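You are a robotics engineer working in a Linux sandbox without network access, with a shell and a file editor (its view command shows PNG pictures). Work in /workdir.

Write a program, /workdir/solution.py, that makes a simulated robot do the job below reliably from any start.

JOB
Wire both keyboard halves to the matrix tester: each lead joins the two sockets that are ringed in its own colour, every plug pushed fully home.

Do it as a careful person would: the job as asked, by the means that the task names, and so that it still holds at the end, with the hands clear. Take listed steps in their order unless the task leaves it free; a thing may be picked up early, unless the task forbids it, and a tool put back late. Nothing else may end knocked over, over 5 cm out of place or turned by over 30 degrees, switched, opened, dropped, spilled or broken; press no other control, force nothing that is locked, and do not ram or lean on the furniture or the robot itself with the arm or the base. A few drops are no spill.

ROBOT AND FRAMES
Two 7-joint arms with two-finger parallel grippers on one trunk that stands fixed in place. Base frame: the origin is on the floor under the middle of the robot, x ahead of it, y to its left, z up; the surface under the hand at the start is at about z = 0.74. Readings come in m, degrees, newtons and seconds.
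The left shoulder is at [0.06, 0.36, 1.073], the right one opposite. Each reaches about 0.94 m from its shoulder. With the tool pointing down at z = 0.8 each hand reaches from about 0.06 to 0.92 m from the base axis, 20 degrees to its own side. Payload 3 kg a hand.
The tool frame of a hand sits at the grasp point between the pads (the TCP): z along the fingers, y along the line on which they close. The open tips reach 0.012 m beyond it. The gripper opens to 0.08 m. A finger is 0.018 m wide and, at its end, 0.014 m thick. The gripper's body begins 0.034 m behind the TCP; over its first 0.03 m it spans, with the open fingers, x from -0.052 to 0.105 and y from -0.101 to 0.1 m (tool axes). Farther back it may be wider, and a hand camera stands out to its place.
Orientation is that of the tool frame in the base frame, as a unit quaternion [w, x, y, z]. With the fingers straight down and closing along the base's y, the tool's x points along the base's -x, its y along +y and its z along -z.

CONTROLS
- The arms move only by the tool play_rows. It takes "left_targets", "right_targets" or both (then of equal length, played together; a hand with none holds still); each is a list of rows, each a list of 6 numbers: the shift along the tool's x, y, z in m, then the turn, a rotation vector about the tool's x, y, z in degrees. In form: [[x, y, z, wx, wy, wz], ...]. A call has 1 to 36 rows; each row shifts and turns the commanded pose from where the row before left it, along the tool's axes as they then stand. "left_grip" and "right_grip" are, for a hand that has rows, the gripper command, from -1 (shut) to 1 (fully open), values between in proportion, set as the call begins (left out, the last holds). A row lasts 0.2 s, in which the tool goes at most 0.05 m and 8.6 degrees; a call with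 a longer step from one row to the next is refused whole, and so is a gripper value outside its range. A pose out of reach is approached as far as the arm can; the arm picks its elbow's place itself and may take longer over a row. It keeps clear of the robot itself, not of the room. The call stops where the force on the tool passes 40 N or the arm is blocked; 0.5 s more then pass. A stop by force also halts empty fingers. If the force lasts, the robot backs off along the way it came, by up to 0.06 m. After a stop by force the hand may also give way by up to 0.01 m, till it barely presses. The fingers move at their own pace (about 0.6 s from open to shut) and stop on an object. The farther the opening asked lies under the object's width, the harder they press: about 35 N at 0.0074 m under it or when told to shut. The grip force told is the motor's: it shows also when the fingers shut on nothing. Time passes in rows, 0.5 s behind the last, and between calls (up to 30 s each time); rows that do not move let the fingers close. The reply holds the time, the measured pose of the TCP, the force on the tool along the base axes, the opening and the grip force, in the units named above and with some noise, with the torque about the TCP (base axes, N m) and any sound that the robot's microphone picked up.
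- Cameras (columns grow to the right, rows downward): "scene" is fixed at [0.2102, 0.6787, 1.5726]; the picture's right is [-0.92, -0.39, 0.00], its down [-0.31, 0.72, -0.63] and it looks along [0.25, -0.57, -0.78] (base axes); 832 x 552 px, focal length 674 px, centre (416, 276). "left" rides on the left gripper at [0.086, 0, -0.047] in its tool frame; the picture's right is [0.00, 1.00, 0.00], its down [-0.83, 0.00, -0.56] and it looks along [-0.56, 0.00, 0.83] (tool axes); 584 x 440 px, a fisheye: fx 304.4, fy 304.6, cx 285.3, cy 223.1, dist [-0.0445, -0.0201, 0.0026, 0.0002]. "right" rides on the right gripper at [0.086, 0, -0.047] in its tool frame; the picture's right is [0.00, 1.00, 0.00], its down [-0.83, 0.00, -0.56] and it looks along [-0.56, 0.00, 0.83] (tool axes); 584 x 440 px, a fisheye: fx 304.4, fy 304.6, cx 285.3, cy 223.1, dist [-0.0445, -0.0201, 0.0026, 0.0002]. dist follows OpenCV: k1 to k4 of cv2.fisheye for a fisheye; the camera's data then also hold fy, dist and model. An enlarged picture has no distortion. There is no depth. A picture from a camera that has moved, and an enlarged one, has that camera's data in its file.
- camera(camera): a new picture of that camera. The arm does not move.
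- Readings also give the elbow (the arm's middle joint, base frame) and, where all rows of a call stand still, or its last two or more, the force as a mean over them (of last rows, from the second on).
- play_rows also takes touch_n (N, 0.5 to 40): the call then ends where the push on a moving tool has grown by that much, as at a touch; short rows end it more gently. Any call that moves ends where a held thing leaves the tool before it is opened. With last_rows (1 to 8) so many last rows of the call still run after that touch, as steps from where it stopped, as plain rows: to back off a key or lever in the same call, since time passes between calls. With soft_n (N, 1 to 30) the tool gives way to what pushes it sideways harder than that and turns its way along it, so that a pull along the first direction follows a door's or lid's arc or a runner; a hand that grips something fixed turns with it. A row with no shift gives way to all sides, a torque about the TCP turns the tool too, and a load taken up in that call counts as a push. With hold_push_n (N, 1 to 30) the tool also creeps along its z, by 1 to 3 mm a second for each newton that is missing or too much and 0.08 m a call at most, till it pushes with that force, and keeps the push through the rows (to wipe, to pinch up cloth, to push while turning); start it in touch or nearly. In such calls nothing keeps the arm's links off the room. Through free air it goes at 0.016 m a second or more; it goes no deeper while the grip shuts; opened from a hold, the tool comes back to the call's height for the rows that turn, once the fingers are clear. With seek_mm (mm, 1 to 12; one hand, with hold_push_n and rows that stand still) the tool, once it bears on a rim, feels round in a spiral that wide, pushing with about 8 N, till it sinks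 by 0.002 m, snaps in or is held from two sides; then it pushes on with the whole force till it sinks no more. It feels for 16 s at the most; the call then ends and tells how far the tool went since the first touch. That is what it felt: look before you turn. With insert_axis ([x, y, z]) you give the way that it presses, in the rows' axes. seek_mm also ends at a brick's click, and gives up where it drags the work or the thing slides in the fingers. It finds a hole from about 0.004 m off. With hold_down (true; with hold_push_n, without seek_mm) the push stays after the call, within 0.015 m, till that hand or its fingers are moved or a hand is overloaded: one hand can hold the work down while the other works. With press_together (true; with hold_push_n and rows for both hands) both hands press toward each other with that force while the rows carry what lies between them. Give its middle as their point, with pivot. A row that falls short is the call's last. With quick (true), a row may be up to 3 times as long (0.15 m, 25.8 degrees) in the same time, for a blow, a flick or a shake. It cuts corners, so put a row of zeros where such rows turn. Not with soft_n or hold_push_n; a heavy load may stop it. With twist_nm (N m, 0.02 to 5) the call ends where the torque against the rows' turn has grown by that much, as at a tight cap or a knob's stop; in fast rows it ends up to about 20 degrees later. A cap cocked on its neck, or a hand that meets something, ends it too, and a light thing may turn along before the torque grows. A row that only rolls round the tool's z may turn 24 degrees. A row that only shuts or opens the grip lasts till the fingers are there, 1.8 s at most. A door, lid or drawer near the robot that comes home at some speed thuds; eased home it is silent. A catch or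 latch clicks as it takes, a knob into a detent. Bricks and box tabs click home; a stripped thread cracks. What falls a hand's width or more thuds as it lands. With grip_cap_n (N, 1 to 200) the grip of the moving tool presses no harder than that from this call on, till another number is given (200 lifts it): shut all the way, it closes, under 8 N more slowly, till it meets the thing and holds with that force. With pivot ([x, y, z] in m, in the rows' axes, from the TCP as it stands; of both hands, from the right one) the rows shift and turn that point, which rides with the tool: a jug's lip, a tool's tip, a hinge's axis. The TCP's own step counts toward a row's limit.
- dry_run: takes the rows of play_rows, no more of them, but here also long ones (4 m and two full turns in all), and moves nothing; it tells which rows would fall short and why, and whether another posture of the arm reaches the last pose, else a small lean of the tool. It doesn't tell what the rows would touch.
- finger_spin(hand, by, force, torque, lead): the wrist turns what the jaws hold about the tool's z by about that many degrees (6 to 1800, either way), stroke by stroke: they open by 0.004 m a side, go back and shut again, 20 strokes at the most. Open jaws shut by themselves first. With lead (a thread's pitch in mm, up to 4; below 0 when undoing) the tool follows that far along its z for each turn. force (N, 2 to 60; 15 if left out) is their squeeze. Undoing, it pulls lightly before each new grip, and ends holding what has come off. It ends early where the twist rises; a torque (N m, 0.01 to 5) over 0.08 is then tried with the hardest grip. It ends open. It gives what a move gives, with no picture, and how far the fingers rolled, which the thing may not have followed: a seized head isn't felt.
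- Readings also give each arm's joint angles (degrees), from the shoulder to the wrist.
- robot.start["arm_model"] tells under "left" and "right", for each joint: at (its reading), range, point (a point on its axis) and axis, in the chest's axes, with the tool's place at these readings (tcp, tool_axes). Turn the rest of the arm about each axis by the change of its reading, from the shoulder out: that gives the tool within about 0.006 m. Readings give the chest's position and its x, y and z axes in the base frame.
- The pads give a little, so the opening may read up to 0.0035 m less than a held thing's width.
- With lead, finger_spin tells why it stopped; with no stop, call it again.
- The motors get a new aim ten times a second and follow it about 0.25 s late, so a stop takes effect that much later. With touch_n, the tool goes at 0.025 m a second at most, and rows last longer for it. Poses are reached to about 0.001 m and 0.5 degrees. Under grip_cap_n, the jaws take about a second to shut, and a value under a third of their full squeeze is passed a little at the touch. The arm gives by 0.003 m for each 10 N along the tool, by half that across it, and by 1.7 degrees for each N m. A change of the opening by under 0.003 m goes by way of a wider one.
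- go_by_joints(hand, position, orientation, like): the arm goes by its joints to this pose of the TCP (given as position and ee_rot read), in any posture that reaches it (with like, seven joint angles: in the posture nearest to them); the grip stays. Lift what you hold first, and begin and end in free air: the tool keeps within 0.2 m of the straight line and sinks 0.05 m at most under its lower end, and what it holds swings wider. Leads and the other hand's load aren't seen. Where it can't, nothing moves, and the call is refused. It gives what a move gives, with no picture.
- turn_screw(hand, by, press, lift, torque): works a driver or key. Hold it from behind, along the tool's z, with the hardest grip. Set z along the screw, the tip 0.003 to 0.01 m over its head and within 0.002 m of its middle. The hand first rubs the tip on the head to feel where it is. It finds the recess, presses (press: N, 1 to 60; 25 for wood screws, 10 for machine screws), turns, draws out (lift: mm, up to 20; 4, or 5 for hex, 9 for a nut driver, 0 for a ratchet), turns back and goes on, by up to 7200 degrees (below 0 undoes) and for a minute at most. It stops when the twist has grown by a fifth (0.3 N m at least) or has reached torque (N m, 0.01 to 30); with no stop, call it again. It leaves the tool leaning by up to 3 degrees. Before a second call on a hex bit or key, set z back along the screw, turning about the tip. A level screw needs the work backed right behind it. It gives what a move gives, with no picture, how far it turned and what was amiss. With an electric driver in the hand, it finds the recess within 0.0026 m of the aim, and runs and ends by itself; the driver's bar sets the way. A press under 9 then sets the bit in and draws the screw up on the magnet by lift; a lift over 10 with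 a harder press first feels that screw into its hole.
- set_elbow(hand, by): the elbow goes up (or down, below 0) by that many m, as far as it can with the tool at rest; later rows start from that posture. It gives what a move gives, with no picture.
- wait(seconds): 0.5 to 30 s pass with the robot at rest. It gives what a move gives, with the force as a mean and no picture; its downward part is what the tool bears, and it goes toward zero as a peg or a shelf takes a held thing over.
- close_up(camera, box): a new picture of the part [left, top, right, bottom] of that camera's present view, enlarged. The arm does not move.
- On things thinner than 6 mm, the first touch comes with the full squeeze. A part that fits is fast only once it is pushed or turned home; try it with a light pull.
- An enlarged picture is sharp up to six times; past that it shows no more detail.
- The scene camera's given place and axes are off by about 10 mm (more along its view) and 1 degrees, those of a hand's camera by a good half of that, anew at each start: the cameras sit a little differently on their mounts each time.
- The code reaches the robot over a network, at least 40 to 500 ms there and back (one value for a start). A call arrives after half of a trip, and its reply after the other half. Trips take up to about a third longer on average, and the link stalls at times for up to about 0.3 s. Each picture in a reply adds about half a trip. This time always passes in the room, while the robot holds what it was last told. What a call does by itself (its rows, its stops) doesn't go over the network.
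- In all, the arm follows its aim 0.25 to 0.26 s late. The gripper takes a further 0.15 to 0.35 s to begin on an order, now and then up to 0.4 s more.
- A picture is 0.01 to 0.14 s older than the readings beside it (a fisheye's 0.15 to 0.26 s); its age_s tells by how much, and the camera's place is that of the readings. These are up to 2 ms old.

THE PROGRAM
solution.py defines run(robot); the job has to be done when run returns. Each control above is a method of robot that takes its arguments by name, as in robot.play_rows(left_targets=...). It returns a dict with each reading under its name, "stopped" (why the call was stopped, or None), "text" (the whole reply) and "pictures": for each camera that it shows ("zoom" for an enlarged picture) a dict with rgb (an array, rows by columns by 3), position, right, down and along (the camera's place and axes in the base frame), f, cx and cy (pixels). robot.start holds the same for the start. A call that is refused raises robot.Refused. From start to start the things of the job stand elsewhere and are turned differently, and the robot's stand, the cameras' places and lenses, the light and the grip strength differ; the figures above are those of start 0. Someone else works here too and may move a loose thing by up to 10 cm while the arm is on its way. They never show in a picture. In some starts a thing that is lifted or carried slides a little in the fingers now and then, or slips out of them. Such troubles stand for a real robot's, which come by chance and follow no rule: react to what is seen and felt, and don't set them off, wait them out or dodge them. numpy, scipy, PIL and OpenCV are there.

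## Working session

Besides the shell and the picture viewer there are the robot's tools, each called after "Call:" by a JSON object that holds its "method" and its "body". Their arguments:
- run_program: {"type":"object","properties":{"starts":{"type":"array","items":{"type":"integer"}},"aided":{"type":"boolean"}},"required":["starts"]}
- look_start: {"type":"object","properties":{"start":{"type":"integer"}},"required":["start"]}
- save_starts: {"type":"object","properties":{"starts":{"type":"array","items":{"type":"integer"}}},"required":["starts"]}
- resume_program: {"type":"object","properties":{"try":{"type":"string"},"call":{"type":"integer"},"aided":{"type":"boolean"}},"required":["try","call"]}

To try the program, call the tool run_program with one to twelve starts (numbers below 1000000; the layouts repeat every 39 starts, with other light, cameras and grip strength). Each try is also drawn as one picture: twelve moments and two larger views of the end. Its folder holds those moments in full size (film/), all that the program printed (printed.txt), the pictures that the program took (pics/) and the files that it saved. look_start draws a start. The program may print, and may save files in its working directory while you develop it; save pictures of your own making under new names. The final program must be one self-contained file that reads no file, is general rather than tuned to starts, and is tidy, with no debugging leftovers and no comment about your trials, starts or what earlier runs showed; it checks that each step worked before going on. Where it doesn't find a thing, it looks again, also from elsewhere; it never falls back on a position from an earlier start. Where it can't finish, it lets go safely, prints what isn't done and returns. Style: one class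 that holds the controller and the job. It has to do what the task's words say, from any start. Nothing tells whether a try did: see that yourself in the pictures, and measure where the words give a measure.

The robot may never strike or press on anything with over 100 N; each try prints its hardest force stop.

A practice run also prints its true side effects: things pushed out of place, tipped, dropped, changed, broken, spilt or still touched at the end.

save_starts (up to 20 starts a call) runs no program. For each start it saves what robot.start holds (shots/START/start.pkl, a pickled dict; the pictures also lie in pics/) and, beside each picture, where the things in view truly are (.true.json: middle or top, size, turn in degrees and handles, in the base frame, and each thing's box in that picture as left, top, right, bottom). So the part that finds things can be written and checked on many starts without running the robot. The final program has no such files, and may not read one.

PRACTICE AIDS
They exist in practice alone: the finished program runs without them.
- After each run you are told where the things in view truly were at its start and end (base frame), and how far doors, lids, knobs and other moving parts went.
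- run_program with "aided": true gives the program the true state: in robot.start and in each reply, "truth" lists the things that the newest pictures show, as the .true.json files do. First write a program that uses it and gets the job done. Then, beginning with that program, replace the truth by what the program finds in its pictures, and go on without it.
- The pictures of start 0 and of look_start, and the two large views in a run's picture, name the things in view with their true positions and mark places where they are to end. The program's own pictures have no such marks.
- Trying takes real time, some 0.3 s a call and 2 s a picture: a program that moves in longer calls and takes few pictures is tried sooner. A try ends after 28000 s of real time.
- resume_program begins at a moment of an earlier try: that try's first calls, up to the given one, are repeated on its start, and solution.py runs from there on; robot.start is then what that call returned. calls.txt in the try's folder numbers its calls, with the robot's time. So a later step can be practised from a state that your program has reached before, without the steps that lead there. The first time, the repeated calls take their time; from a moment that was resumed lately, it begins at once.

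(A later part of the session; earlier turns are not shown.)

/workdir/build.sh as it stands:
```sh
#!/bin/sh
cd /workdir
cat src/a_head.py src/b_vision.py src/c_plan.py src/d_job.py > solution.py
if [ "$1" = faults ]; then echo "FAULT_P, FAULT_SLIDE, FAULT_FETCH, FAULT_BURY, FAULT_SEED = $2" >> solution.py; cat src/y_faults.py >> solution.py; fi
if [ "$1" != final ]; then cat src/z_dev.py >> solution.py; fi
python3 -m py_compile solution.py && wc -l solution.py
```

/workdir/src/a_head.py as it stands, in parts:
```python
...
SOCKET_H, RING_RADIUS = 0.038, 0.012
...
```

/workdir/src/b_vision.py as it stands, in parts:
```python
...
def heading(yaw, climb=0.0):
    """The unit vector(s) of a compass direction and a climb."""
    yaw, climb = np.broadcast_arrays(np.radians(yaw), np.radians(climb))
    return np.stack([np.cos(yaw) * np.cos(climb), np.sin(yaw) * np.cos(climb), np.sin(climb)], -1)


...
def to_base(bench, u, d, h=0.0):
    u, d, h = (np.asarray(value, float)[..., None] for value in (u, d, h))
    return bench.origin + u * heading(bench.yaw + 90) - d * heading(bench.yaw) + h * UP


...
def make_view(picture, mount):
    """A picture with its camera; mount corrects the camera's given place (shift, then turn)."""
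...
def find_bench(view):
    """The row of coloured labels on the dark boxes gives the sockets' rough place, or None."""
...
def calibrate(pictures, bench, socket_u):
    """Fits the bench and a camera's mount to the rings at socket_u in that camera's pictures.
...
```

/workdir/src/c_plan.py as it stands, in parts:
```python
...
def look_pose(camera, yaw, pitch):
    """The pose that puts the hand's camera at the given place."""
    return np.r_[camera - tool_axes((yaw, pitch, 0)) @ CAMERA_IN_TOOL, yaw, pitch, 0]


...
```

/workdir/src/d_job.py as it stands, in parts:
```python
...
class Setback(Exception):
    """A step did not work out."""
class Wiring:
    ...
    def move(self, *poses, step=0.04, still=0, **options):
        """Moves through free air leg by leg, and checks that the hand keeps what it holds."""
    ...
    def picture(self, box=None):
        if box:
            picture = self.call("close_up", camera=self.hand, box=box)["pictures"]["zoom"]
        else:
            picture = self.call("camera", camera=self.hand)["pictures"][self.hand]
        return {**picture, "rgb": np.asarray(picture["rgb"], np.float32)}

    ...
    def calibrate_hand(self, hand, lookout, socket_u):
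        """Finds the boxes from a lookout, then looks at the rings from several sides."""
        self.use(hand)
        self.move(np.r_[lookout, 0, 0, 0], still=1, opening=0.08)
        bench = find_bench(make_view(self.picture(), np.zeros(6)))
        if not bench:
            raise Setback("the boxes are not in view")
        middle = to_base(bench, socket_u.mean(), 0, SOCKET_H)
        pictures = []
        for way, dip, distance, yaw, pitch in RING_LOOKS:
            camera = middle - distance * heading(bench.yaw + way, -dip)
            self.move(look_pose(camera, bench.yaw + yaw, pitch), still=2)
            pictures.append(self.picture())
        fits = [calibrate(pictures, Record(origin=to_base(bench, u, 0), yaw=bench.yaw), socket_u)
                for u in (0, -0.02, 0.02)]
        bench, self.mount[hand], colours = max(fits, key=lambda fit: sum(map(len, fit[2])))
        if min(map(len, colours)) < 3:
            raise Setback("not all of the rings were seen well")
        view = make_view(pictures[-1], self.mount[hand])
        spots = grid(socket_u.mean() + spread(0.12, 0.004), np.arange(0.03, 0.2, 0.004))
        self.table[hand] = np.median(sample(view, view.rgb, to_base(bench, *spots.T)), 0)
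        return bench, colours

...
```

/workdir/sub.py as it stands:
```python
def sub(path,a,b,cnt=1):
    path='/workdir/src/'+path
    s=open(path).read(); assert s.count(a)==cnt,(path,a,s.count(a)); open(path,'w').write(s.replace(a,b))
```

```bash
cd /workdir; cat src/z_dev.py summ.py show.sh sub.py t46.py
```

```text
# ---- development logging
import time, pickle, traceback, sys
np.set_printoptions(suppress=True, precision=4, linewidth=200)
_LOG = open("log.txt", "w", buffering=1)
_T0 = time.time()
_N = [0]
_W = [None]
def log(*a):
    print(*a, file=_LOG)
def _short(v):
    if isinstance(v, Record):
        return "{" + " ".join(f"{k}={COLOURS[x] if k == 'colour' and np.isscalar(x) else _short(x)}" for k, x in vars(v).items() if k not in ("mate", "view", "leads", "barrels", "bulky", "points", "us", "ds", "rgb", "bare", "bench", "axes", "focal", "dist", "light", "centre", "tails", "seated")) + "}"
    if isinstance(v, (list, tuple)):
        return "[" + ", ".join(_short(x) for x in v[:2]) + ("...]" if len(v) > 2 else "]")
    if isinstance(v, (float, np.floating)):
        return "%.4g" % v
    if isinstance(v, np.ndarray):
        return "(" + " ".join("%.4f" % x if abs(x) < 2 and k < 3 else "%.1f" % x for k, x in enumerate(v.ravel()[:8])) + ")"
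    return str(v)[:60]
_call0 = Wiring.call
def _call(self, control, **arguments):
    reply = _call0(self, control, **arguments)
    _N[0] += 1
    h = self.hand
    if control == "play_rows":
        log("  #%d t=%.0f/%.0f %s %d rows" % (_N[0], reply["time_s"], time.time() - _T0, h[0], len(arguments[h + "_targets"])), _short(self.pose()),
            "err", np.round((self.pose() - self.aim)[:3] * 1e3, 1), "F", reply[h + "_force"], "w", reply[h + "_width"], "j3=%.0f,%.0f,%.0f,%.0f ey=%.3f" % (*np.array(reply[h + "_joint angles"])[[0, 1, 2, 6]], reply[h + "_elbow"][1]), "SHORT " + reply["text"].split("out of reach")[1][:120].replace("\n", " ") if "out of reach" in reply["text"] else "",
            *[f"{k[-4:]}={v:.2g}" for k, v in arguments.items() if "targets" not in k], "STOP " + reply["stopped"][11:100] if reply["stopped"] else "", reply.get("heard") or "")
    else:
        log("  #%d %s" % (_N[0], control), {k: v for k, v in arguments.items() if k in ("camera", "box")}, *([np.round(arguments["like"]), np.round(reply[h + "_joint angles"]), np.round((self.pose() - self.aim)[:3] * 1e3, 1), reply["time_s"], reply["stopped"], reply.get("heard")] if control == "go_by_joints" else []))
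        if control != "go_by_joints":
            if "truth" in reply and _W[0] is not None:
                log("     truth", [(t["centre"], t.get("tilt")) for t in reply["truth"] if t["name"] == COLOURS[_W[0]] + " plug"])
            _STATE["pics"][_N[0]] = {h: self.pose()}
    return reply
Wiring.call = _call
_reaches = Wiring.reaches
def _reaches2(self, *poses):
    _N[0] += 1
    r = _reaches(self, *poses)
    if not r: log("  #%d dry" % _N[0], r)
    return r
Wiring.reaches = _reaches2
_STATE = {"pics": {}, "events": [], "seated": {}}
def _trace(owner, name, show=True, result=True):
    f = owner[name] if isinstance(owner, dict) else getattr(owner, name)
    def g(*a, **k):
        args = a if isinstance(owner, dict) else a[1:]
        if name == "pick": _W[0] = args[0].plug.colour
        if name == "unplug": _W[0] = args[0].colour
        if show: log(">", name, *[_short(x) for x in args])
        if name in ("insert", "pick"): _STATE["events"].append((name, _N[0], pickle.loads(pickle.dumps(args))))
        t = time.process_time()
        try:
            r = f(*a, **k)
        except Setback as e:
            if not getattr(e, "told", 0): log("!!", name, e)
            e.told = 1
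            raise
        if result and (r is not None or name == "seat_gap"): log("<", name, _short(r), "cpu %.1f" % (time.process_time() - t))
        if not isinstance(owner, dict):
            s = a[0]
            _STATE["seated"][_N[0]] = [(x.seated, list(x.tails)) for x in s.sockets]
            _STATE.update(mount=s.mount, table=s.table, bench=s.bench, sockets=s.sockets)
            pickle.dump(_STATE, open("state.pkl", "wb"))
        return r
    if isinstance(owner, dict): owner[name] = g
    else: setattr(owner, name, g)
for _n in ("find_sockets", "calibrate_hand", "survey", "pick", "carry", "insert", "let_go", "inspect", "unplug", "park", "fetch"):
    if hasattr(Wiring, _n): _trace(Wiring, _n, True, _n == "inspect")
for _n in ("home_pose", "enter", "press_home", "wire_one"):
    _trace(Wiring, _n, False, _n != "wire_one")
for _n in ("fit_held", "seat_gap"):
    _trace(globals(), _n, False)
_fp, _ch = fit_plug, Wiring.choices
def fit_plug(view, colour, middle, yaw, search, turn):
    r = _fp(view, colour, middle, yaw, search, turn)
    if turn < 180: log("    fit", _short(r))
    return r
def _choices(self, chart, sockets):
    t = time.process_time()
    r = _ch(self, chart, sockets)
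    log("    choices cpu %.1f" % (time.process_time() - t), *["%s(%.0f,%.0f)>%.0f:%.1f%s" % (COLOURS[g.plug.colour][:2], *np.array(to_bench(self.bench, g.plug.middle))[:2] * 1e3, g.socket.u * 1e3, g.cost, "?" * int(g.doubtful)) for g in sorted(r, key=lambda g: g.cost)[:7]])
    return r
Wiring.choices = _choices
_run = run
def run(robot):
    try:
        _run(robot)
    except BaseException:
        log(traceback.format_exc())
        raise
    log("END real %.0f" % (time.time() - _T0))
import sys,re,glob,pickle,numpy as np
from types import SimpleNamespace as Record
for run in sorted(glob.glob('runs/%s_start*'%sys.argv[1]),key=lambda r:int(r.split('start')[1])):
    L=open(run+'/log.txt').read().split('\n'); S=pickle.load(open(run+'/state.pkl','rb'))
    n=0; ctx=''; ev=[]; tries=[]; match=[]; gaps=[]; t=0; ey=(9,0); tucks=0
    for l in L:
        m=re.match(r'  #(\d+)( t=(\d+))?',l)
        if m: n=int(m[1]); t=int(m[3] or t)
        m=re.match(r'  #\d+ t=\S+ r .* ey=(\S+)',l)
        if m: ey=min(ey,(float(m[1]),n))
        tucks+='go_by' in l
        if l.startswith('> '): ctx=l.split()[1]
        if l.startswith('> insert'): tries.append(0)
        if l.startswith('> unplug'): ev.append('unplug#%d'%n)
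        if l.startswith('< enter'): tries[-1]+=1
        if l.startswith('< press_home False'): ev.append('nopress#%d'%n)
        if l.startswith('< fit_held'): match.append(float(re.search(r'match=([\d.e-]+)',l)[1]))
        if l.startswith('< seat_gap'): gaps.append(9 if 'None' in l else float(l.split()[2])*1e3)
        if 'STOP' in l and 'changed by as much' not in l: ev.append('%s:%s#%d'%('F40' if '40 N' in l else 'STOP',ctx,n))
        if 'SHORT' in l: ev.append('SHORT:%s#%d'%(ctx,n))
        if l.startswith('!!'): ev.append('[#%d %s]'%(n,l[3:70]))
        if 'Traceback' in l: ev.append('CRASH')
        if re.search(r'thud|falls|lands',l): ev.append('thud#%d'%n)
    o=S['bench'].origin if S.get('bench') else np.zeros(3)
    print(run[5:],'(%.2f,%.2f)'%tuple(o[:2]),'t=%d n=%d'%(t,n),'ey%.3f#%d'%ey,'tk',tucks,'tries',''.join(map(str,tries)).replace('1'*16,'ok'),'held>=%.2f'%min(match or [0]),'gap %.1f..%.1f/%d'%(min(gaps or [0]),max(gaps or [0]),len(gaps)),*ev)
show () { sed -n "/#$2 /,/#$3 /p" runs/$1/log.txt | grep -v "truth \[\]\|go_by" | sed -E 's/ j3=.* ey=[-0-9.]+//; s/\((left|right) hand\): the force on the tool//; s/ t=([0-9]+)\/[0-9]+/ t\1/; s/ cpu [0-9.]+//; s/ err \[[^]]*\]//' | cut -c1-${4:-150}; }
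def sub(path,a,b,cnt=1):
    path='/workdir/src/'+path
    s=open(path).read(); assert s.count(a)==cnt,(path,a,s.count(a)); open(path,'w').write(s.replace(a,b))
from rec import *
for run in sorted(glob.glob('runs/01[46]_start*'))[int(sys.argv[1])::2]:
    S,R=record(run[5:]); R=[r for r in R if r.ctx in('calibrate_hand','park') and not r.zoom]; out=run[5:]
    for hand in SIDE:
        P=[loadpic(r.file) for r in R if r.hand==hand][:7]; su=SOCKET_U[SOCKET_U*SIDE[hand]>0]
        b=find_bench(make_view(P[0],np.zeros(6))); t=time.process_time()
        F=[calibrate(P[1:],Record(origin=to_base(b,u,0),yaw=b.yaw),su) for u in (0,-0.02,0.02)]
        best=max(F,key=lambda fit:sum(map(len,fit[2])))
        out+=' | rough %s mount %s seen %s min %d err %s %.0fs'%(((b.origin-S['bench'].origin)[:2]*1e3).round(),(best[1][:3]*1e3).round(),[sum(map(len,f[2])) for f in F],min(map(len,best[2])),((best[0].origin-S['bench'].origin)*1e3).round(1),time.process_time()-t)
    print(re.sub(r'\.([ \]])',r'\1',re.sub(' +',' ',out)))
```

```bash
cd /workdir; cp -r src src_v4; python3 - <<'E'
from sub import sub
sub('d_job.py','''        fits = [calibrate(pictures, Record(origin=to_base(bench, u, 0), yaw=bench.yaw), socket_u)
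                for u in (0, -0.02, 0.02)]
        bench, self.mount[hand], colours = max(fits, key=lambda fit: sum(map(len, fit[2])))
        if min(map(len, colours)) < 3:
            raise Setback("not all of the rings were seen well")
        view = make_view(pictures[-1], self.mount[hand])
''','''        for origin in to_base(bench, [0, -0.02, 0.02], 0):
            bench, mount, colours = calibrate(pictures, Record(origin=origin, yaw=bench.yaw),
                                              socket_u)
            if min(map(len, colours)) >= 3:
                break
        else:
            raise Setback("not all of the rings were seen well")
        self.mount[hand] = mount
        view = make_view(pictures[-1], mount)
''')
sub('d_job.py','''        for origin in to_base(bench, [0, -0.02, 0.02], 0):
            bench, mount, colours = calibrate(pictures, Record(origin=origin, yaw=bench.yaw),
                                              socket_u)
''','''        for u in (0, -0.02, 0.02):
            guess = Record(origin=to_base(rough, u, 0), yaw=rough.yaw)
            bench, mount, colours = calibrate(pictures, guess, socket_u)
''')
sub('d_job.py','''        bench = find_bench(make_view(self.picture(), np.zeros(6)))
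        if not bench:
            raise Setback("the boxes are not in view")
        middle = to_base(bench, socket_u.mean(), 0, SOCKET_H)
''','''        rough = find_bench(make_view(self.picture(), np.zeros(6)))
        if not rough:
            raise Setback("the boxes are not in view")
        middle = to_base(rough, socket_u.mean(), 0, SOCKET_H)
''')
sub('d_job.py','''            camera = middle - distance * heading(bench.yaw + way, -dip)
            self.move(look_pose(camera, bench.yaw + yaw, pitch), still=2)
''','''            camera = middle - distance * heading(rough.yaw + way, -dip)
            self.move(look_pose(camera, rough.yaw + yaw, pitch), still=2)
''')
E
sed -n '/def calibrate_hand/,/return bench, colours/p' src/d_job.py; ./build.sh
```

```text
    def calibrate_hand(self, hand, lookout, socket_u):
        """Finds the boxes from a lookout, then looks at the rings from several sides."""
        self.use(hand)
        self.move(np.r_[lookout, 0, 0, 0], still=1, opening=0.08)
        rough = find_bench(make_view(self.picture(), np.zeros(6)))
        if not rough:
            raise Setback("the boxes are not in view")
        middle = to_base(rough, socket_u.mean(), 0, SOCKET_H)
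        pictures = []
        for way, dip, distance, yaw, pitch in RING_LOOKS:
            camera = middle - distance * heading(rough.yaw + way, -dip)
            self.move(look_pose(camera, rough.yaw + yaw, pitch), still=2)
            pictures.append(self.picture())
        for u in (0, -0.02, 0.02):
            guess = Record(origin=to_base(rough, u, 0), yaw=rough.yaw)
            bench, mount, colours = calibrate(pictures, guess, socket_u)
            if min(map(len, colours)) >= 3:
                break
        else:
            raise Setback("not all of the rings were seen well")
        self.mount[hand] = mount
        view = make_view(pictures[-1], mount)
        spots = grid(socket_u.mean() + spread(0.12, 0.004), np.arange(0.03, 0.2, 0.004))
        self.table[hand] = np.median(sample(view, view.rgb, to_base(bench, *spots.T)), 0)
        return bench, colours
1228 solution.py
```

Call:
{"method": "run_program", "body": {"starts": [20,21,22,23,24,25,26,27,28,156,160,170]}}

```text
start 20: the program ran to its end; ended at 1055 s after 565 calls; force stops 0; side effects: none; picture: runs/017_start20/film.png
truly, at the start (base frame, m): red lead middle [0.583, 0.269, 0.743]; red plug middle [0.592, 0.1, 0.746], turned -13.0 degrees; red plug middle [0.577, 0.436, 0.746], turned -16.0 degrees; orange lead middle [0.445, 0.23, 0.743]; orange plug middle [0.462, 0.055, 0.746], turned 5.0 degrees; orange plug middle [0.427, 0.404, 0.746], turned 5.0 degrees; yellow lead middle [0.585, 0.203, 0.744]; yellow plug middle [0.556, 0.03, 0.746], turned -7.0 degrees; yellow plug middle [0.61, 0.376, 0.746], turned -6.0 degrees; green lead middle [0.495, 0.275, 0.743]; green plug middle [0.495, 0.1, 0.746], turned 0.0 degrees; green plug middle [0.495,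 0.45, 0.746], turned 0.0 degrees; blue lead middle [0.604, -0.298, 0.743]; blue plug middle [0.577, -0.125, 0.746], turned 8.0 degrees; blue plug middle [0.63, -0.471, 0.746], turned 8.0 degrees; purple lead middle [0.43, -0.126, 0.743]
truly, at the end (base frame, m): red lead middle [0.626, 0.212, 0.757]; red plug middle [0.712, 0.13, 0.778], turned -90.0 degrees; red plug middle [0.712, 0.28, 0.778], turned 135.0 degrees; orange lead middle [0.638, 0.203, 0.765]; orange plug middle [0.712, 0.316, 0.778], turned -173.0 degrees; orange plug middle [0.712, 0.094, 0.778], turned -107.0 degrees; yellow lead middle [0.626, 0.139, 0.758]; yellow plug middle [0.712, 0.208, 0.778], turned -96.0 degrees; yellow plug middle [0.712, 0.058, 0.778], turned 90.0 degrees; green lead middle [0.637, 0.132, 0.766]; green plug middle [0.712, 0.244, 0.778], turned 81.0 degrees; green plug middle [0.712, 0.022, 0.778], turned 90.0 degrees; blue lead middle [0.641, -0.134, 0.757]; blue plug middle [0.712, -0.022, 0.778], turned -74.0 degrees; blue plug middle [0.712, -0.244, 0.778], turned 92.0 degrees; purple lead middle [0.625, -0.128, 0.759]
All eight leads are wired.

start 21: the program ran to its end; ended at 950 s after 603 calls; force stops 0; side effects: none; picture: runs/017_start21/film.png
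truly, at the start (base frame, m): red lead middle [0.414, 0.157, 0.743]; red plug middle [0.478, -0.006, 0.746], turned 22.0 degrees; red plug middle [0.337, 0.314, 0.746], turned -52.0 degrees; orange lead middle [0.276, 0.249, 0.743]; orange plug middle [0.271, 0.074, 0.746], turned -3.0 degrees; orange plug middle [0.282, 0.424, 0.746], turned -2.0 degrees; yellow lead middle [0.371, 0.249, 0.743]; yellow plug middle [0.39, 0.075, 0.746], turned 5.0 degrees; yellow plug middle [0.353, 0.423, 0.746], turned 7.0 degrees; green lead middle [0.306, 0.201, 0.743]; green plug middle [0.302, 0.026, 0.746], turned -2.0 degrees; green plug middle [0.31, 0.376, 0.746], turned -2.0 degrees; blue lead middle [0.464, -0.307, 0.743]; blue plug middle [0.511, -0.143, 0.746], turned -36.0 degrees; blue plug middle [0.403, -0.468, 0.746], turned -15.0 degrees; purple lead middle [0.319, -0.149, 0.743]
truly, at the end (base frame, m): red lead middle [0.426, 0.21, 0.757]; red plug middle [0.512, 0.13, 0.778], turned -90.0 degrees; red plug middle [0.512, 0.28, 0.778], turned 89.0 degrees; orange lead middle [0.438, 0.203, 0.766]; orange plug middle [0.512, 0.316, 0.778], turned 166.0 degrees; orange plug middle [0.512, 0.094, 0.778], turned 99.0 degrees; yellow lead middle [0.426, 0.137, 0.757]; yellow plug middle [0.512, 0.058, 0.778], turned 135.0 degrees; yellow plug middle [0.512, 0.208, 0.778], turned -90.0 degrees; green lead middle [0.437, 0.132, 0.767]; green plug middle [0.512, 0.244, 0.778], turned 94.0 degrees; green plug middle [0.512, 0.022, 0.778], turned -85.0 degrees; blue lead middle [0.438, -0.136, 0.765]; blue plug middle [0.512, -0.022, 0.778], turned -141.0 degrees; blue plug middle [0.512, -0.244, 0.778], turned 35.0 degrees; purple lead middle [0.426, -0.131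, 0.757]
No plug for the right side can be taken as it lies.
No plug for the right side can be taken as it lies.
No plug for the right side can be taken as it lies.
No plug for the right side can be taken as it lies.
The job is not done.  Leads not wired: pink

start 22: the program ran to its end; ended at 954 s after 570 calls; force stops 0; side effects: none; picture: runs/017_start22/film.png
truly, at the start (base frame, m): red lead middle [0.585, 0.174, 0.743]; red plug middle [0.634, 0.008, 0.746], turned 7.0 degrees; red plug middle [0.528, 0.337, 0.746], turned 15.0 degrees; orange lead middle [0.471, 0.306, 0.743]; orange plug middle [0.418, 0.146, 0.746], turned -3.0 degrees; orange plug middle [0.53, 0.464, 0.746], turned -12.0 degrees; yellow lead middle [0.607, 0.241, 0.744]; yellow plug middle [0.557, 0.074, 0.746], turned -105.0 degrees; yellow plug middle [0.643, 0.412, 0.746], turned -14.0 degrees; green lead middle [0.454, 0.316, 0.744]; green plug middle [0.481, 0.144, 0.746], turned 7.0 degrees; green plug middle [0.439, 0.49, 0.746], turned 5.0 degrees; blue lead middle [0.508, -0.141, 0.743]; blue plug middle [0.505, 0.034, 0.746], turned 0.0 degrees; blue plug middle [0.51, -0.316, 0.746], turned 0.0 degrees; purple lead middle [0.535, -0.264, 0.743]
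truly, at the end (base frame, m): red lead middle [0.576, 0.261, 0.756]; red plug middle [0.662, 0.18, 0.778], turned -115.0 degrees; red plug middle [0.662, 0.33, 0.778], turned 99.0 degrees; orange lead middle [0.587, 0.251, 0.766]; orange plug middle [0.662, 0.366, 0.778], turned 90.0 degrees; orange plug middle [0.662, 0.144, 0.778], turned 10.0 degrees; yellow lead middle [0.576, 0.189, 0.757]; yellow plug middle [0.662, 0.258, 0.778], turned 143.0 degrees; yellow plug middle [0.662, 0.108, 0.778], turned 32.0 degrees; green lead middle [0.587, 0.182, 0.765]; green plug middle [0.662, 0.294, 0.778], turned 90.0 degrees; green plug middle [0.662, 0.072, 0.778], turned 90.0 degrees; blue lead middle [0.589, -0.085, 0.762]; blue plug middle [0.662, -0.194, 0.778], turned -59.0 degrees; blue plug middle [0.662, 0.028, 0.778], turned 92.0 degrees; purple lead middle [0.576, -0.079, 0.757]
All eight leads are wired.

start 23: the program ran to its end; ended at 1014 s after 651 calls; force stops 1, the hardest at 40 N; side effects: none; picture: runs/017_start23/film.png
truly, at the start (base frame, m): red lead middle [0.418, 0.309, 0.744]; red plug middle [0.369, 0.141, 0.746], turned -10.0 degrees; red plug middle [0.485, 0.47, 0.746], turned -123.0 degrees; orange lead middle [0.294, 0.366, 0.743]; orange plug middle [0.283, 0.191, 0.746], turned -4.0 degrees; orange plug middle [0.304, 0.54, 0.746], turned -4.0 degrees; yellow lead middle [0.464, 0.316, 0.743]; yellow plug middle [0.492, 0.144, 0.746], turned 8.0 degrees; yellow plug middle [0.433, 0.488, 0.746], turned 6.0 degrees; green lead middle [0.237, 0.153, 0.743]; green plug middle [0.24, -0.022, 0.746], turned 1.0 degrees; green plug middle [0.235, 0.327, 0.746], turned 1.0 degrees; blue lead middle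 [0.356, -0.201, 0.743]; blue plug middle [0.365, -0.026, 0.746], turned -3.0 degrees; blue plug middle [0.347, -0.376, 0.746], turned -3.0 degrees; purple lead middle [0.285, -0.271, 0.743]
truly, at the end (base frame, m): red lead middle [0.426, 0.261, 0.757]; red plug middle [0.512, 0.33, 0.778], turned 90.0 degrees; red plug middle [0.512, 0.18, 0.778], turned 90.0 degrees; orange lead middle [0.437, 0.254, 0.766]; orange plug middle [0.512, 0.366, 0.778], turned -100.0 degrees; orange plug middle [0.512, 0.144, 0.778], turned 108.0 degrees; yellow lead middle [0.425, 0.189, 0.758]; yellow plug middle [0.512, 0.108, 0.778], turned -90.0 degrees; yellow plug middle [0.512, 0.258, 0.778], turned -67.0 degrees; green lead middle [0.437, 0.182, 0.767]; green plug middle [0.512, 0.294, 0.778], turned 55.0 degrees; green plug middle [0.512, 0.072, 0.778], turned 124.0 degrees; blue lead middle [0.441, -0.085, 0.758]; blue plug middle [0.512, -0.194, 0.778], turned -84.0 degrees; blue plug middle [0.512, 0.028, 0.778], turned -77.0 degrees; purple lead middle [0.424, -0.08, 0.761]
Setback: the fingers met something on their way down
Setback: the fingers did not close on one plug
All eight leads are wired.

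start 24: the program ran to its end; ended at 1059 s after 557 calls; force stops 0; side effects: none; picture: runs/017_start24/film.png
truly, at the start (base frame, m): red lead middle [0.518, 0.191, 0.743]; red plug middle [0.534, 0.017, 0.746], turned 2.0 degrees; red plug middle [0.502, 0.365, 0.746], turned 5.0 degrees; orange lead middle [0.42, 0.224, 0.743]; orange plug middle [0.357, 0.063, 0.746], turned -35.0 degrees; orange plug middle [0.439, 0.396, 0.746], turned -3.0 degrees; yellow lead middle [0.583, 0.214, 0.743]; yellow plug middle [0.607, 0.041, 0.746], turned 10.0 degrees; yellow plug middle [0.559, 0.387, 0.746], turned 7.0 degrees; green lead middle [0.436, 0.148, 0.743]; green plug middle [0.423, -0.026, 0.746], turned -7.0 degrees; green plug middle [0.447, 0.323, 0.746], turned -4.0 degrees; blue lead middle [0.628, -0.33, 0.743]; blue plug middle [0.603, -0.157, 0.746], turned 8.0 degrees; blue plug middle [0.653, -0.503, 0.746], turned 8.0 degrees; purple lead middle [0.449, -0.199, 0.743]
truly, at the end (base frame, m): red lead middle [0.575, 0.159, 0.759]; red plug middle [0.662, 0.23, 0.778], turned 16.0 degrees; red plug middle [0.662, 0.08, 0.778], turned -79.0 degrees; orange lead middle [0.588, 0.151, 0.765]; orange plug middle [0.662, 0.266, 0.778], turned 90.0 degrees; orange plug middle [0.662, 0.044, 0.778], turned 100.0 degrees; yellow lead middle [0.576, 0.088, 0.756]; yellow plug middle [0.662, 0.158, 0.778], turned -173.0 degrees; yellow plug middle [0.662, 0.008, 0.778], turned -49.0 degrees; green lead middle [0.588, 0.079, 0.763]; green plug middle [0.662, -0.028, 0.778], turned -93.0 degrees; green plug middle [0.662, 0.194, 0.778], turned -90.0 degrees; blue lead middle [0.591, -0.186, 0.757]; blue plug middle [0.662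, -0.072, 0.778], turned -90.0 degrees; blue plug middle [0.662, -0.294, 0.778], turned -95.0 degrees; purple lead middle [0.575, -0.179, 0.759]
All eight leads are wired.

start 25: the program ran to its end; ended at 912 s after 569 calls; force stops 0; side effects: none; picture: runs/017_start25/film.png
truly, at the start (base frame, m): red lead middle [0.408, 0.247, 0.743]; red plug middle [0.413, 0.072, 0.746], turned 1.0 degrees; red plug middle [0.403, 0.422, 0.746], turned 1.0 degrees; orange lead middle [0.304, 0.322, 0.743]; orange plug middle [0.293, 0.147, 0.746], turned -4.0 degrees; orange plug middle [0.315, 0.497, 0.746], turned -4.0 degrees; yellow lead middle [0.458, 0.32, 0.743]; yellow plug middle [0.48, 0.147, 0.746], turned 7.0 degrees; yellow plug middle [0.435, 0.494, 0.746], turned 7.0 degrees; green lead middle [0.35, 0.256, 0.743]; green plug middle [0.336, 0.082, 0.746], turned -5.0 degrees; green plug middle [0.365, 0.431, 0.746], turned -5.0 degrees; blue lead middle [0.412, -0.22, 0.743]; blue plug middle [0.42, -0.045, 0.746], turned -3.0 degrees; blue plug middle [0.405, -0.395, 0.746], turned -3.0 degrees; purple lead middle [0.347, -0.272, 0.743]
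truly, at the end (base frame, m): red lead middle [0.476, 0.261, 0.757]; red plug middle [0.562, 0.33, 0.778], turned 160.0 degrees; red plug middle [0.562, 0.18, 0.778], turned 90.0 degrees; orange lead middle [0.488, 0.254, 0.766]; orange plug middle [0.562, 0.366, 0.778], turned 97.0 degrees; orange plug middle [0.562, 0.144, 0.778], turned 82.0 degrees; yellow lead middle [0.475, 0.189, 0.758]; yellow plug middle [0.562, 0.108, 0.778], turned -90.0 degrees; yellow plug middle [0.562, 0.258, 0.778], turned -62.0 degrees; green lead middle [0.487, 0.182, 0.766]; green plug middle [0.562, 0.294, 0.778], turned 94.0 degrees; green plug middle [0.562, 0.072, 0.778], turned -58.0 degrees; blue lead middle [0.489, -0.086, 0.763]; blue plug middle [0.562, 0.028, 0.778], turned -80.0 degrees; blue plug middle [0.562, -0.194, 0.778], turned 94.0 degrees; purple lead middle [0.476, -0.077, 0.756]
All eight leads are wired.

start 26: the program ran to its end; ended at 904 s after 577 calls; force stops 0; side effects: none; picture: runs/017_start26/film.png
truly, at the start (base frame, m): red lead middle [0.52, 0.246, 0.742]; red plug middle [0.517, 0.071, 0.746], turned -2.0 degrees; red plug middle [0.525, 0.421, 0.746], turned 2.0 degrees; orange lead middle [0.399, 0.269, 0.743]; orange plug middle [0.41, 0.094, 0.746], turned 3.0 degrees; orange plug middle [0.389, 0.444, 0.746], turned 3.0 degrees; yellow lead middle [0.633, 0.289, 0.743]; yellow plug middle [0.611, 0.115, 0.746], turned -11.0 degrees; yellow plug middle [0.654, 0.463, 0.746], turned -8.0 degrees; green lead middle [0.548, 0.248, 0.743]; green plug middle [0.56, 0.077, 0.746], turned -2.0 degrees; green plug middle [0.476, 0.399, 0.746], turned -48.0 degrees; blue lead middle [0.604, -0.137, 0.744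]; blue plug middle [0.608, 0.038, 0.746], turned -2.0 degrees; blue plug middle [0.602, -0.311, 0.746], turned -9.0 degrees; purple lead middle [0.503, -0.222, 0.743]
truly, at the end (base frame, m): red lead middle [0.576, 0.261, 0.759]; red plug middle [0.662, 0.18, 0.778], turned -89.0 degrees; red plug middle [0.662, 0.33, 0.778], turned 145.0 degrees; orange lead middle [0.587, 0.253, 0.767]; orange plug middle [0.662, 0.366, 0.778], turned 17.0 degrees; orange plug middle [0.662, 0.144, 0.778], turned 59.0 degrees; yellow lead middle [0.576, 0.188, 0.757]; yellow plug middle [0.662, 0.108, 0.778], turned 26.0 degrees; yellow plug middle [0.662, 0.258, 0.778], turned -138.0 degrees; green lead middle [0.588, 0.18, 0.765]; green plug middle [0.662, 0.072, 0.778], turned -78.0 degrees; green plug middle [0.662, 0.294, 0.778], turned -119.0 degrees; blue lead middle [0.591, -0.085, 0.757]; blue plug middle [0.662, 0.028, 0.778], turned -25.0 degrees; blue plug middle [0.662, -0.194, 0.778], turned 81.0 degrees; purple lead middle [0.575, -0.078, 0.759]
All eight leads are wired.

start 27: the program ran to its end; ended at 987 s after 566 calls; force stops 0; side effects: none; picture: runs/017_start27/film.png
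truly, at the start (base frame, m): red lead middle [0.367, 0.197, 0.743]; red plug middle [0.367, 0.022, 0.746], turned -1.0 degrees; red plug middle [0.368, 0.372, 0.746], turned -1.0 degrees; orange lead middle [0.285, 0.194, 0.743]; orange plug middle [0.288, 0.019, 0.746], turned 1.0 degrees; orange plug middle [0.282, 0.369, 0.746], turned 1.0 degrees; yellow lead middle [0.49, 0.249, 0.743]; yellow plug middle [0.434, 0.083, 0.746], turned -17.0 degrees; yellow plug middle [0.547, 0.414, 0.746], turned -19.0 degrees; green lead middle [0.316, 0.263, 0.743]; green plug middle [0.302, 0.088, 0.746], turned -1.0 degrees; green plug middle [0.33, 0.437, 0.746], turned -5.0 degrees; blue lead middle [0.418, -0.31, 0.743]; blue plug middle [0.364, -0.143, 0.746], turned 18.0 degrees; blue plug middle [0.472, -0.476, 0.746], turned 18.0 degrees; purple lead middle [0.253, -0.24, 0.743]
truly, at the end (base frame, m): red lead middle [0.426, 0.213, 0.758]; red plug middle [0.512, 0.28, 0.778], turned -117.0 degrees; red plug middle [0.512, 0.13, 0.778], turned 90.0 degrees; orange lead middle [0.437, 0.201, 0.767]; orange plug middle [0.512, 0.094, 0.778], turned -44.0 degrees; orange plug middle [0.512, 0.316, 0.778], turned -90.0 degrees; yellow lead middle [0.425, 0.135, 0.757]; yellow plug middle [0.512, 0.058, 0.778], turned 88.0 degrees; yellow plug middle [0.512, 0.208, 0.778], turned -89.0 degrees; green lead middle [0.437, 0.132, 0.767]; green plug middle [0.512, 0.244, 0.778], turned -87.0 degrees; green plug middle [0.512, 0.022, 0.778], turned 169.0 degrees; blue lead middle [0.439, -0.137, 0.763]; blue plug middle [0.512, -0.244, 0.778], turned -158.0 degrees; blue plug middle [0.512, -0.022, 0.778], turned 89.0 degrees; purple lead middle [0.424, -0.131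, 0.762]
All eight leads are wired.

start 28: the program ran to its end; ended at 944 s after 617 calls; force stops 0; side effects: none; picture: runs/017_start28/film.png
truly, at the start (base frame, m): red lead middle [0.642, 0.199, 0.744]; red plug middle [0.605, 0.028, 0.746], turned -98.0 degrees; red plug middle [0.691, 0.367, 0.746], turned -15.0 degrees; orange lead middle [0.435, 0.206, 0.743]; orange plug middle [0.438, 0.031, 0.746], turned 2.0 degrees; orange plug middle [0.431, 0.381, 0.746], turned 1.0 degrees; yellow lead middle [0.621, 0.128, 0.743]; yellow plug middle [0.621, -0.047, 0.746], turned -1.0 degrees; yellow plug middle [0.62, 0.303, 0.746], turned -1.0 degrees; green lead middle [0.482, 0.203, 0.743]; green plug middle [0.488, 0.028, 0.746], turned 2.0 degrees; green plug middle [0.476, 0.378, 0.746], turned 2.0 degrees; blue lead middle [0.602, -0.316, 0.743]; blue plug middle [0.598, -0.141, 0.746], turned 1.0 degrees; blue plug middle [0.605, -0.491, 0.746], turned 1.0 degrees; purple lead middle [0.424, -0.284, 0.743]
truly, at the end (base frame, m): red lead middle [0.575, 0.159, 0.759]; red plug middle [0.662, 0.23, 0.778], turned 111.0 degrees; red plug middle [0.662, 0.08, 0.778], turned 96.0 degrees; orange lead middle [0.597, 0.146, 0.763]; orange plug middle [0.662, 0.266, 0.778], turned 99.0 degrees; orange plug middle [0.661, 0.044, 0.778], turned -89.0 degrees; yellow lead middle [0.577, 0.083, 0.759]; yellow plug middle [0.662, 0.008, 0.778], turned 82.0 degrees; yellow plug middle [0.662, 0.158, 0.778], turned 84.0 degrees; green lead middle [0.587, 0.082, 0.766]; green plug middle [0.662, -0.028, 0.778], turned -99.0 degrees; green plug middle [0.662, 0.194, 0.778], turned -173.0 degrees; blue lead middle [0.591,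 -0.184, 0.757]; blue plug middle [0.662, -0.294, 0.778], turned 62.0 degrees; blue plug middle [0.662, -0.072, 0.778], turned -21.0 degrees; purple lead middle [0.576, -0.177, 0.758]
Setback: the fingers met something on their way down
Setback: the left hand did not get there
Setback: the plug does not lie as it was seen
All eight leads are wired.

start 156: the program ran to its end; ended at 1067 s after 576 calls; force stops 0; side effects: none; picture: runs/017_start156/film.png
truly, at the start (base frame, m): red lead middle [0.518, 0.162, 0.743]; red plug middle [0.514, -0.013, 0.746], turned -2.0 degrees; red plug middle [0.523, 0.337, 0.746], turned -2.0 degrees; orange lead middle [0.41, 0.226, 0.743]; orange plug middle [0.43, 0.052, 0.746], turned 6.0 degrees; orange plug middle [0.39, 0.4, 0.746], turned 6.0 degrees; yellow lead middle [0.633, 0.187, 0.743]; yellow plug middle [0.65, 0.013, 0.746], turned 5.0 degrees; yellow plug middle [0.617, 0.361, 0.746], turned 5.0 degrees; green lead middle [0.579, 0.19, 0.743]; green plug middle [0.594, 0.016, 0.746], turned 2.0 degrees; green plug middle [0.563, 0.364, 0.746], turned 5.0 degrees; blue lead middle [0.57, -0.359, 0.743]; blue plug middle [0.606, -0.188, 0.746], turned -12.0 degrees; blue plug middle [0.533, -0.531, 0.746], turned -12.0 degrees; purple lead middle [0.421, -0.221, 0.743]
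truly, at the end (base frame, m): red lead middle [0.575, 0.161, 0.758]; red plug middle [0.662, 0.23, 0.778], turned 137.0 degrees; red plug middle [0.662, 0.08, 0.778], turned 90.0 degrees; orange lead middle [0.587, 0.154, 0.767]; orange plug middle [0.662, 0.266, 0.778], turned 140.0 degrees; orange plug middle [0.662, 0.044, 0.778], turned -141.0 degrees; yellow lead middle [0.576, 0.088, 0.757]; yellow plug middle [0.662, 0.158, 0.778], turned 75.0 degrees; yellow plug middle [0.662, 0.008, 0.778], turned 113.0 degrees; green lead middle [0.588, 0.079, 0.764]; green plug middle [0.662, 0.194, 0.778], turned 90.0 degrees; green plug middle [0.662, -0.028, 0.778], turned 23.0 degrees; blue lead middle [0.591, -0.186, 0.757]; blue plug middle [0.662, -0.072, 0.778], turned -90.0 degrees; blue plug middle [0.662, -0.294, 0.778], turned -142.0 degrees; purple lead middle [0.575, -0.179, 0.759]
All eight leads are wired.

start 160: the program ran to its end; ended at 948 s after 578 calls; force stops 0; side effects: none; picture: runs/017_start160/film.png
truly, at the start (base frame, m): red lead middle [0.47, 0.212, 0.743]; red plug middle [0.475, 0.037, 0.746], turned 5.0 degrees; red plug middle [0.465, 0.387, 0.746], turned 1.0 degrees; orange lead middle [0.35, 0.233, 0.743]; orange plug middle [0.344, 0.058, 0.746], turned -2.0 degrees; orange plug middle [0.356, 0.408, 0.746], turned -2.0 degrees; yellow lead middle [0.507, 0.201, 0.743]; yellow plug middle [0.512, 0.026, 0.746], turned 1.0 degrees; yellow plug middle [0.502, 0.376, 0.746], turned 1.0 degrees; green lead middle [0.403, 0.209, 0.743]; green plug middle [0.391, 0.035, 0.746], turned -1.0 degrees; green plug middle [0.415, 0.384, 0.746], turned -4.0 degrees; blue lead middle [0.513, -0.181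, 0.743]; blue plug middle [0.555, -0.012, 0.746], turned -14.0 degrees; blue plug middle [0.469, -0.351, 0.746], turned -14.0 degrees; purple lead middle [0.358, -0.19, 0.743]
truly, at the end (base frame, m): red lead middle [0.526, 0.161, 0.757]; red plug middle [0.612, 0.08, 0.778], turned -90.0 degrees; red plug middle [0.612, 0.23, 0.778], turned -54.0 degrees; orange lead middle [0.538, 0.154, 0.765]; orange plug middle [0.612, 0.266, 0.778], turned 18.0 degrees; orange plug middle [0.612, 0.044, 0.778], turned 175.0 degrees; yellow lead middle [0.528, 0.088, 0.755]; yellow plug middle [0.612, 0.158, 0.778], turned -114.0 degrees; yellow plug middle [0.612, 0.008, 0.778], turned -163.0 degrees; green lead middle [0.537, 0.082, 0.766]; green plug middle [0.612, 0.194, 0.778], turned 96.0 degrees; green plug middle [0.612, -0.028, 0.778], turned 136.0 degrees; blue lead middle [0.541, -0.183, 0.757]; blue plug middle [0.612, -0.294, 0.778], turned 90.0 degrees; blue plug middle [0.612, -0.072, 0.778], turned 111.0 degrees; purple lead middle [0.525, -0.176, 0.759]
All eight leads are wired.

start 170: the program ran to its end; ended at 938 s after 571 calls; force stops 0; side effects: none; picture: runs/017_start170/film.png
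truly, at the start (base frame, m): red lead middle [0.661, 0.184, 0.744]; red plug middle [0.701, 0.014, 0.746], turned 5.0 degrees; red plug middle [0.624, 0.355, 0.746], turned 12.0 degrees; orange lead middle [0.532, 0.255, 0.743]; orange plug middle [0.535, 0.08, 0.746], turned 1.0 degrees; orange plug middle [0.529, 0.43, 0.746], turned 1.0 degrees; yellow lead middle [0.708, 0.042, 0.743]; yellow plug middle [0.738, -0.13, 0.746], turned 11.0 degrees; yellow plug middle [0.673, 0.214, 0.746], turned -73.0 degrees; green lead middle [0.676, 0.143, 0.743]; green plug middle [0.622, -0.022, 0.746], turned -19.0 degrees; green plug middle [0.733, 0.308, 0.746], turned -20.0 degrees; blue lead middle [0.608, -0.285, 0.743]; blue plug middle [0.605, -0.11, 0.746], turned 2.0 degrees; blue plug middle [0.612, -0.46, 0.746], turned -82.0 degrees; purple lead middle [0.517, -0.252, 0.743]
truly, at the end (base frame, m): red lead middle [0.676, 0.161, 0.758]; red plug middle [0.762, 0.08, 0.778], turned -90.0 degrees; red plug middle [0.762, 0.23, 0.778], turned -91.0 degrees; orange lead middle [0.687, 0.154, 0.766]; orange plug middle [0.762, 0.266, 0.778], turned -72.0 degrees; orange plug middle [0.762, 0.044, 0.778], turned -48.0 degrees; yellow lead middle [0.676, 0.09, 0.757]; yellow plug middle [0.762, 0.158, 0.778], turned -96.0 degrees; yellow plug middle [0.762, 0.008, 0.778], turned -87.0 degrees; green lead middle [0.69, 0.08, 0.758]; green plug middle [0.762, -0.028, 0.778], turned -95.0 degrees; green plug middle [0.762, 0.194, 0.778], turned -90.0 degrees; blue lead middle [0.691, -0.186, 0.757]; blue plug middle [0.762, -0.294, 0.778], turned 68.0 degrees; blue plug middle [0.762, -0.072, 0.778], turned 91.0 degrees; purple lead middle [0.675, -0.179, 0.758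]
All eight leads are wired.
```

```bash
cd /workdir; python3 summ.py 017 | cut -c1-420; grep -n "choices\|^> survey\|^> pick" runs/017_start21/log.txt | cut -c1-200 | tail -62
```

```text
017_start20 (0.72,-0.00) t=1054 n=565 ey-0.370#435 tk 20 tries ok held>=0.86 gap -0.4..0.8/16
017_start21 (0.52,0.00) t=950 n=603 ey-0.420#372 tk 27 tries 11111111111111 held>=0.84 gap -0.4..9.0/64
017_start22 (0.67,0.05) t=954 n=570 ey-0.378#505 tk 17 tries ok held>=0.88 gap -0.2..0.8/16
017_start23 (0.52,0.05) t=1014 n=651 ey-0.397#577 tk 30 tries 1111111111111112 held>=0.81 gap -0.6..0.4/16 [#199 pick the fingers met something on their way down] F40:pick#396 [#396 pick the fingers did not close on one plug]
017_start24 (0.67,-0.05) t=1059 n=557 ey-0.394#434 tk 19 tries ok held>=0.83 gap -0.2..0.4/16 STOP:pick#69 STOP:pick#307
017_start25 (0.57,0.05) t=912 n=569 ey-0.384#431 tk 27 tries ok held>=0.79 gap -0.6..0.6/16 STOP:pick#471
017_start26 (0.67,0.05) t=904 n=577 ey-0.373#448 tk 23 tries ok held>=0.69 gap -0.6..0.6/16
017_start27 (0.52,0.00) t=987 n=566 ey-0.398#500 tk 18 tries ok held>=0.80 gap -0.6..0.8/16
017_start28 (0.67,-0.05) t=944 n=617 ey-0.399#477 tk 25 tries ok held>=0.75 gap -1.4..0.6/16 [#177 pick the fingers met something on their way down] [#188 pick the left hand did not get there] [#331 pick the plug does not lie as it was seen]
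017_start156 (0.67,-0.05) t=1067 n=576 ey-0.395#310 tk 22 tries ok held>=0.76 gap -0.6..0.4/16
017_start160 (0.62,-0.05) t=948 n=578 ey-0.406#446 tk 26 tries ok held>=0.81 gap -0.2..1.0/16
017_start170 (0.77,-0.05) t=938 n=571 ey-0.380#183 tk 18 tries ok held>=0.81 gap -0.6..0.8/16
145:> pick {hand=left pose=(0.3886 0.0811 0.7534 -84.0 0.0 0.0) plug={colour=yellow middle=(0.3889 0.0781 0.7456) yaw=-84 match=0.979} socket={hand=left u=0.057 colour=yellow} cost=6.71 landing={cost=
182:> survey left 0.2 0.17
186:    choices cpu 0.2 ye(339,117)>207:3.8
187:> pick {hand=left pose=(0.4040 0.3366 0.7534 88.5 0.0 0.0) plug={colour=yellow middle=(0.4041 0.3396 0.7456) yaw=88.5 match=0.9876} socket={hand=left u=0.207 colour=yellow} cost=3.807 landing=None
217:> survey left 0.2 0.17
221:    choices cpu 3.9 re(268,190)>279:8.0 gr(31,223)>243:8.8 or(79,254)>93:8.9 or(79,254)>315:9.3 re(-5,48)>279:9.3 gr(31,223)>21:9.3 re(268,190)>129:13.4
222:> pick {hand=left pose=(0.3352 0.2667 0.7542 -198.5 5.0 0.0) plug={colour=red middle=(0.3316 0.2679 0.7456) yaw=161.5 match=0.9989} socket={hand=left u=0.279 colour=red} cost=8.049 landing={cost=0
266:> survey left 0.2 0.17
270:    choices cpu 0.2 re(18,152)>129:4.5
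271:> pick {hand=left pose=(0.3711 0.0210 0.7534 -88.5 0.0 0.0) plug={colour=red middle=(0.3711 0.0180 0.7456) yaw=-88.5 match=0.9974} socket={hand=left u=0.129 colour=red} cost=4.495 landing=None cro
300:> survey left 0.2 0.17
304:    choices cpu 2.2 gr(30,223)>243:8.8 or(78,253)>93:9.0 or(78,253)>315:9.4 gr(30,223)>21:9.8
305:> survey right 0.2 0.17
312:    choices cpu 4.2 bl(-463,120)>-21:3.3 bl(-463,120)>-243:3.7 wh(-436,162)>-279:8.0 wh(-436,162)>-129:14.4 wh(-91,136)>-279:14.6 wh(-91,136)>-129:21.0
313:> survey left 0.2 0.17
320:    choices cpu 2.4 gr(30,222)>243:8.8 or(78,253)>93:8.9 or(78,253)>315:9.4 gr(30,222)>21:9.8
321:> pick {hand=left pose=(0.3008 0.0329 0.7534 -92.5 0.0 0.0) plug={colour=green middle=(0.3007 0.0299 0.7456) yaw=-92.5 match=0.9961} socket={hand=left u=0.243 colour=green} cost=8.808 landing={cos
357:> survey left 0.2 0.17
361:    choices cpu 0.2 gr(-1,202)>21:5.5
362:> pick {hand=left pose=(0.3211 0.0019 0.7534 -102.5 0.0 0.0) plug={colour=green middle=(0.3204 -0.0010 0.7456) yaw=-102.5 match=0.9918} socket={hand=left u=0.021 colour=green} cost=5.467 landing=N
390:> survey left 0.2 0.17
394:    choices cpu 1.6 or(79,254)>315:8.9 or(79,254)>93:8.9
395:> pick {hand=left pose=(0.2690 0.0812 0.7534 -92.5 0.0 0.0) plug={colour=orange middle=(0.2689 0.0782 0.7456) yaw=-92.5 match=0.9864} socket={hand=left u=0.315 colour=orange} cost=8.936 landing={c
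432:> survey left 0.2 0.17
436:    choices cpu 0.4 or(73,212)>93:6.0
437:> pick {hand=left pose=(0.3114 0.0754 0.7534 -107.5 0.0 0.0) plug={colour=orange middle=(0.3105 0.0726 0.7456) yaw=-107.5 match=0.9938} socket={hand=left u=0.093 colour=orange} cost=6.012 landing=
465:> survey right 0.2 0.17
473:    choices cpu 3.8 bl(-463,120)>-243:2.6 bl(-463,120)>-21:3.3 wh(-436,162)>-279:7.8 wh(-91,136)>-279:8.3 wh(-436,162)>-129:14.2 wh(-91,136)>-129:14.8
474:> pick {hand=right pose=(0.4052 -0.4597 0.7534 -104.0 0.0 0.0) plug={colour=blue middle=(0.4045 -0.4626 0.7456) yaw=-104 match=0.9868} socket={hand=right u=-0.243 colour=blue} cost=2.592 landing={
514:> survey right 0.2 0.17
518:    choices cpu 0.2 bl(-11,228)>-21:5.7
519:> pick {hand=right pose=(0.2958 -0.0141 0.7534 108.5 0.0 0.0) plug={colour=blue middle=(0.2949 -0.0113 0.7456) yaw=108.5 match=0.9958} socket={hand=right u=-0.021 colour=blue} cost=5.666 landing=N
548:> survey right 0.2 0.17
552:    choices cpu 2.9 wh(-437,163)>-279:7.7 wh(-91,136)>-279:8.2 wh(-437,163)>-129:13.9 wh(-91,136)>-129:14.4
553:> pick {hand=right pose=(0.3619 -0.4336 0.7534 -92.5 0.0 0.0) plug={colour=white middle=(0.3618 -0.4366 0.7456) yaw=-92.5 match=0.9888} socket={hand=right u=-0.279 colour=white} cost=7.655 landing
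596:> survey right 0.2 0.17
600:    choices cpu 0.6 wh(-50,245)>-129:5.9
601:> pick {hand=right pose=(0.2795 -0.0528 0.7534 127.5 0.0 0.0) plug={colour=white middle=(0.2776 -0.0504 0.7456) yaw=127.5 match=0.9868} socket={hand=right u=-0.129 colour=white} cost=5.943 landing
634:> survey right 0.2 0.17
638:    choices cpu 1.9
639:> survey right 0.02 0.21
643:    choices cpu 1.9
644:> survey right 0.36 0.13
649:    choices cpu 1.6
690:> survey right 0.2 0.17
698:    choices cpu 1.5
699:> survey right 0.02 0.21
703:    choices cpu 2.0
704:> survey right 0.36 0.13
709:    choices cpu 1.2
749:> survey right 0.2 0.17
757:    choices cpu 1.9
758:> survey right 0.02 0.21
762:    choices cpu 1.8
763:> survey right 0.36 0.13
768:    choices cpu 1.5
809:> survey right 0.2 0.17
817:    choices cpu 2.0
818:> survey right 0.02 0.21
822:    choices cpu 2.5
823:> survey right 0.36 0.13
828:    choices cpu 1.6
```

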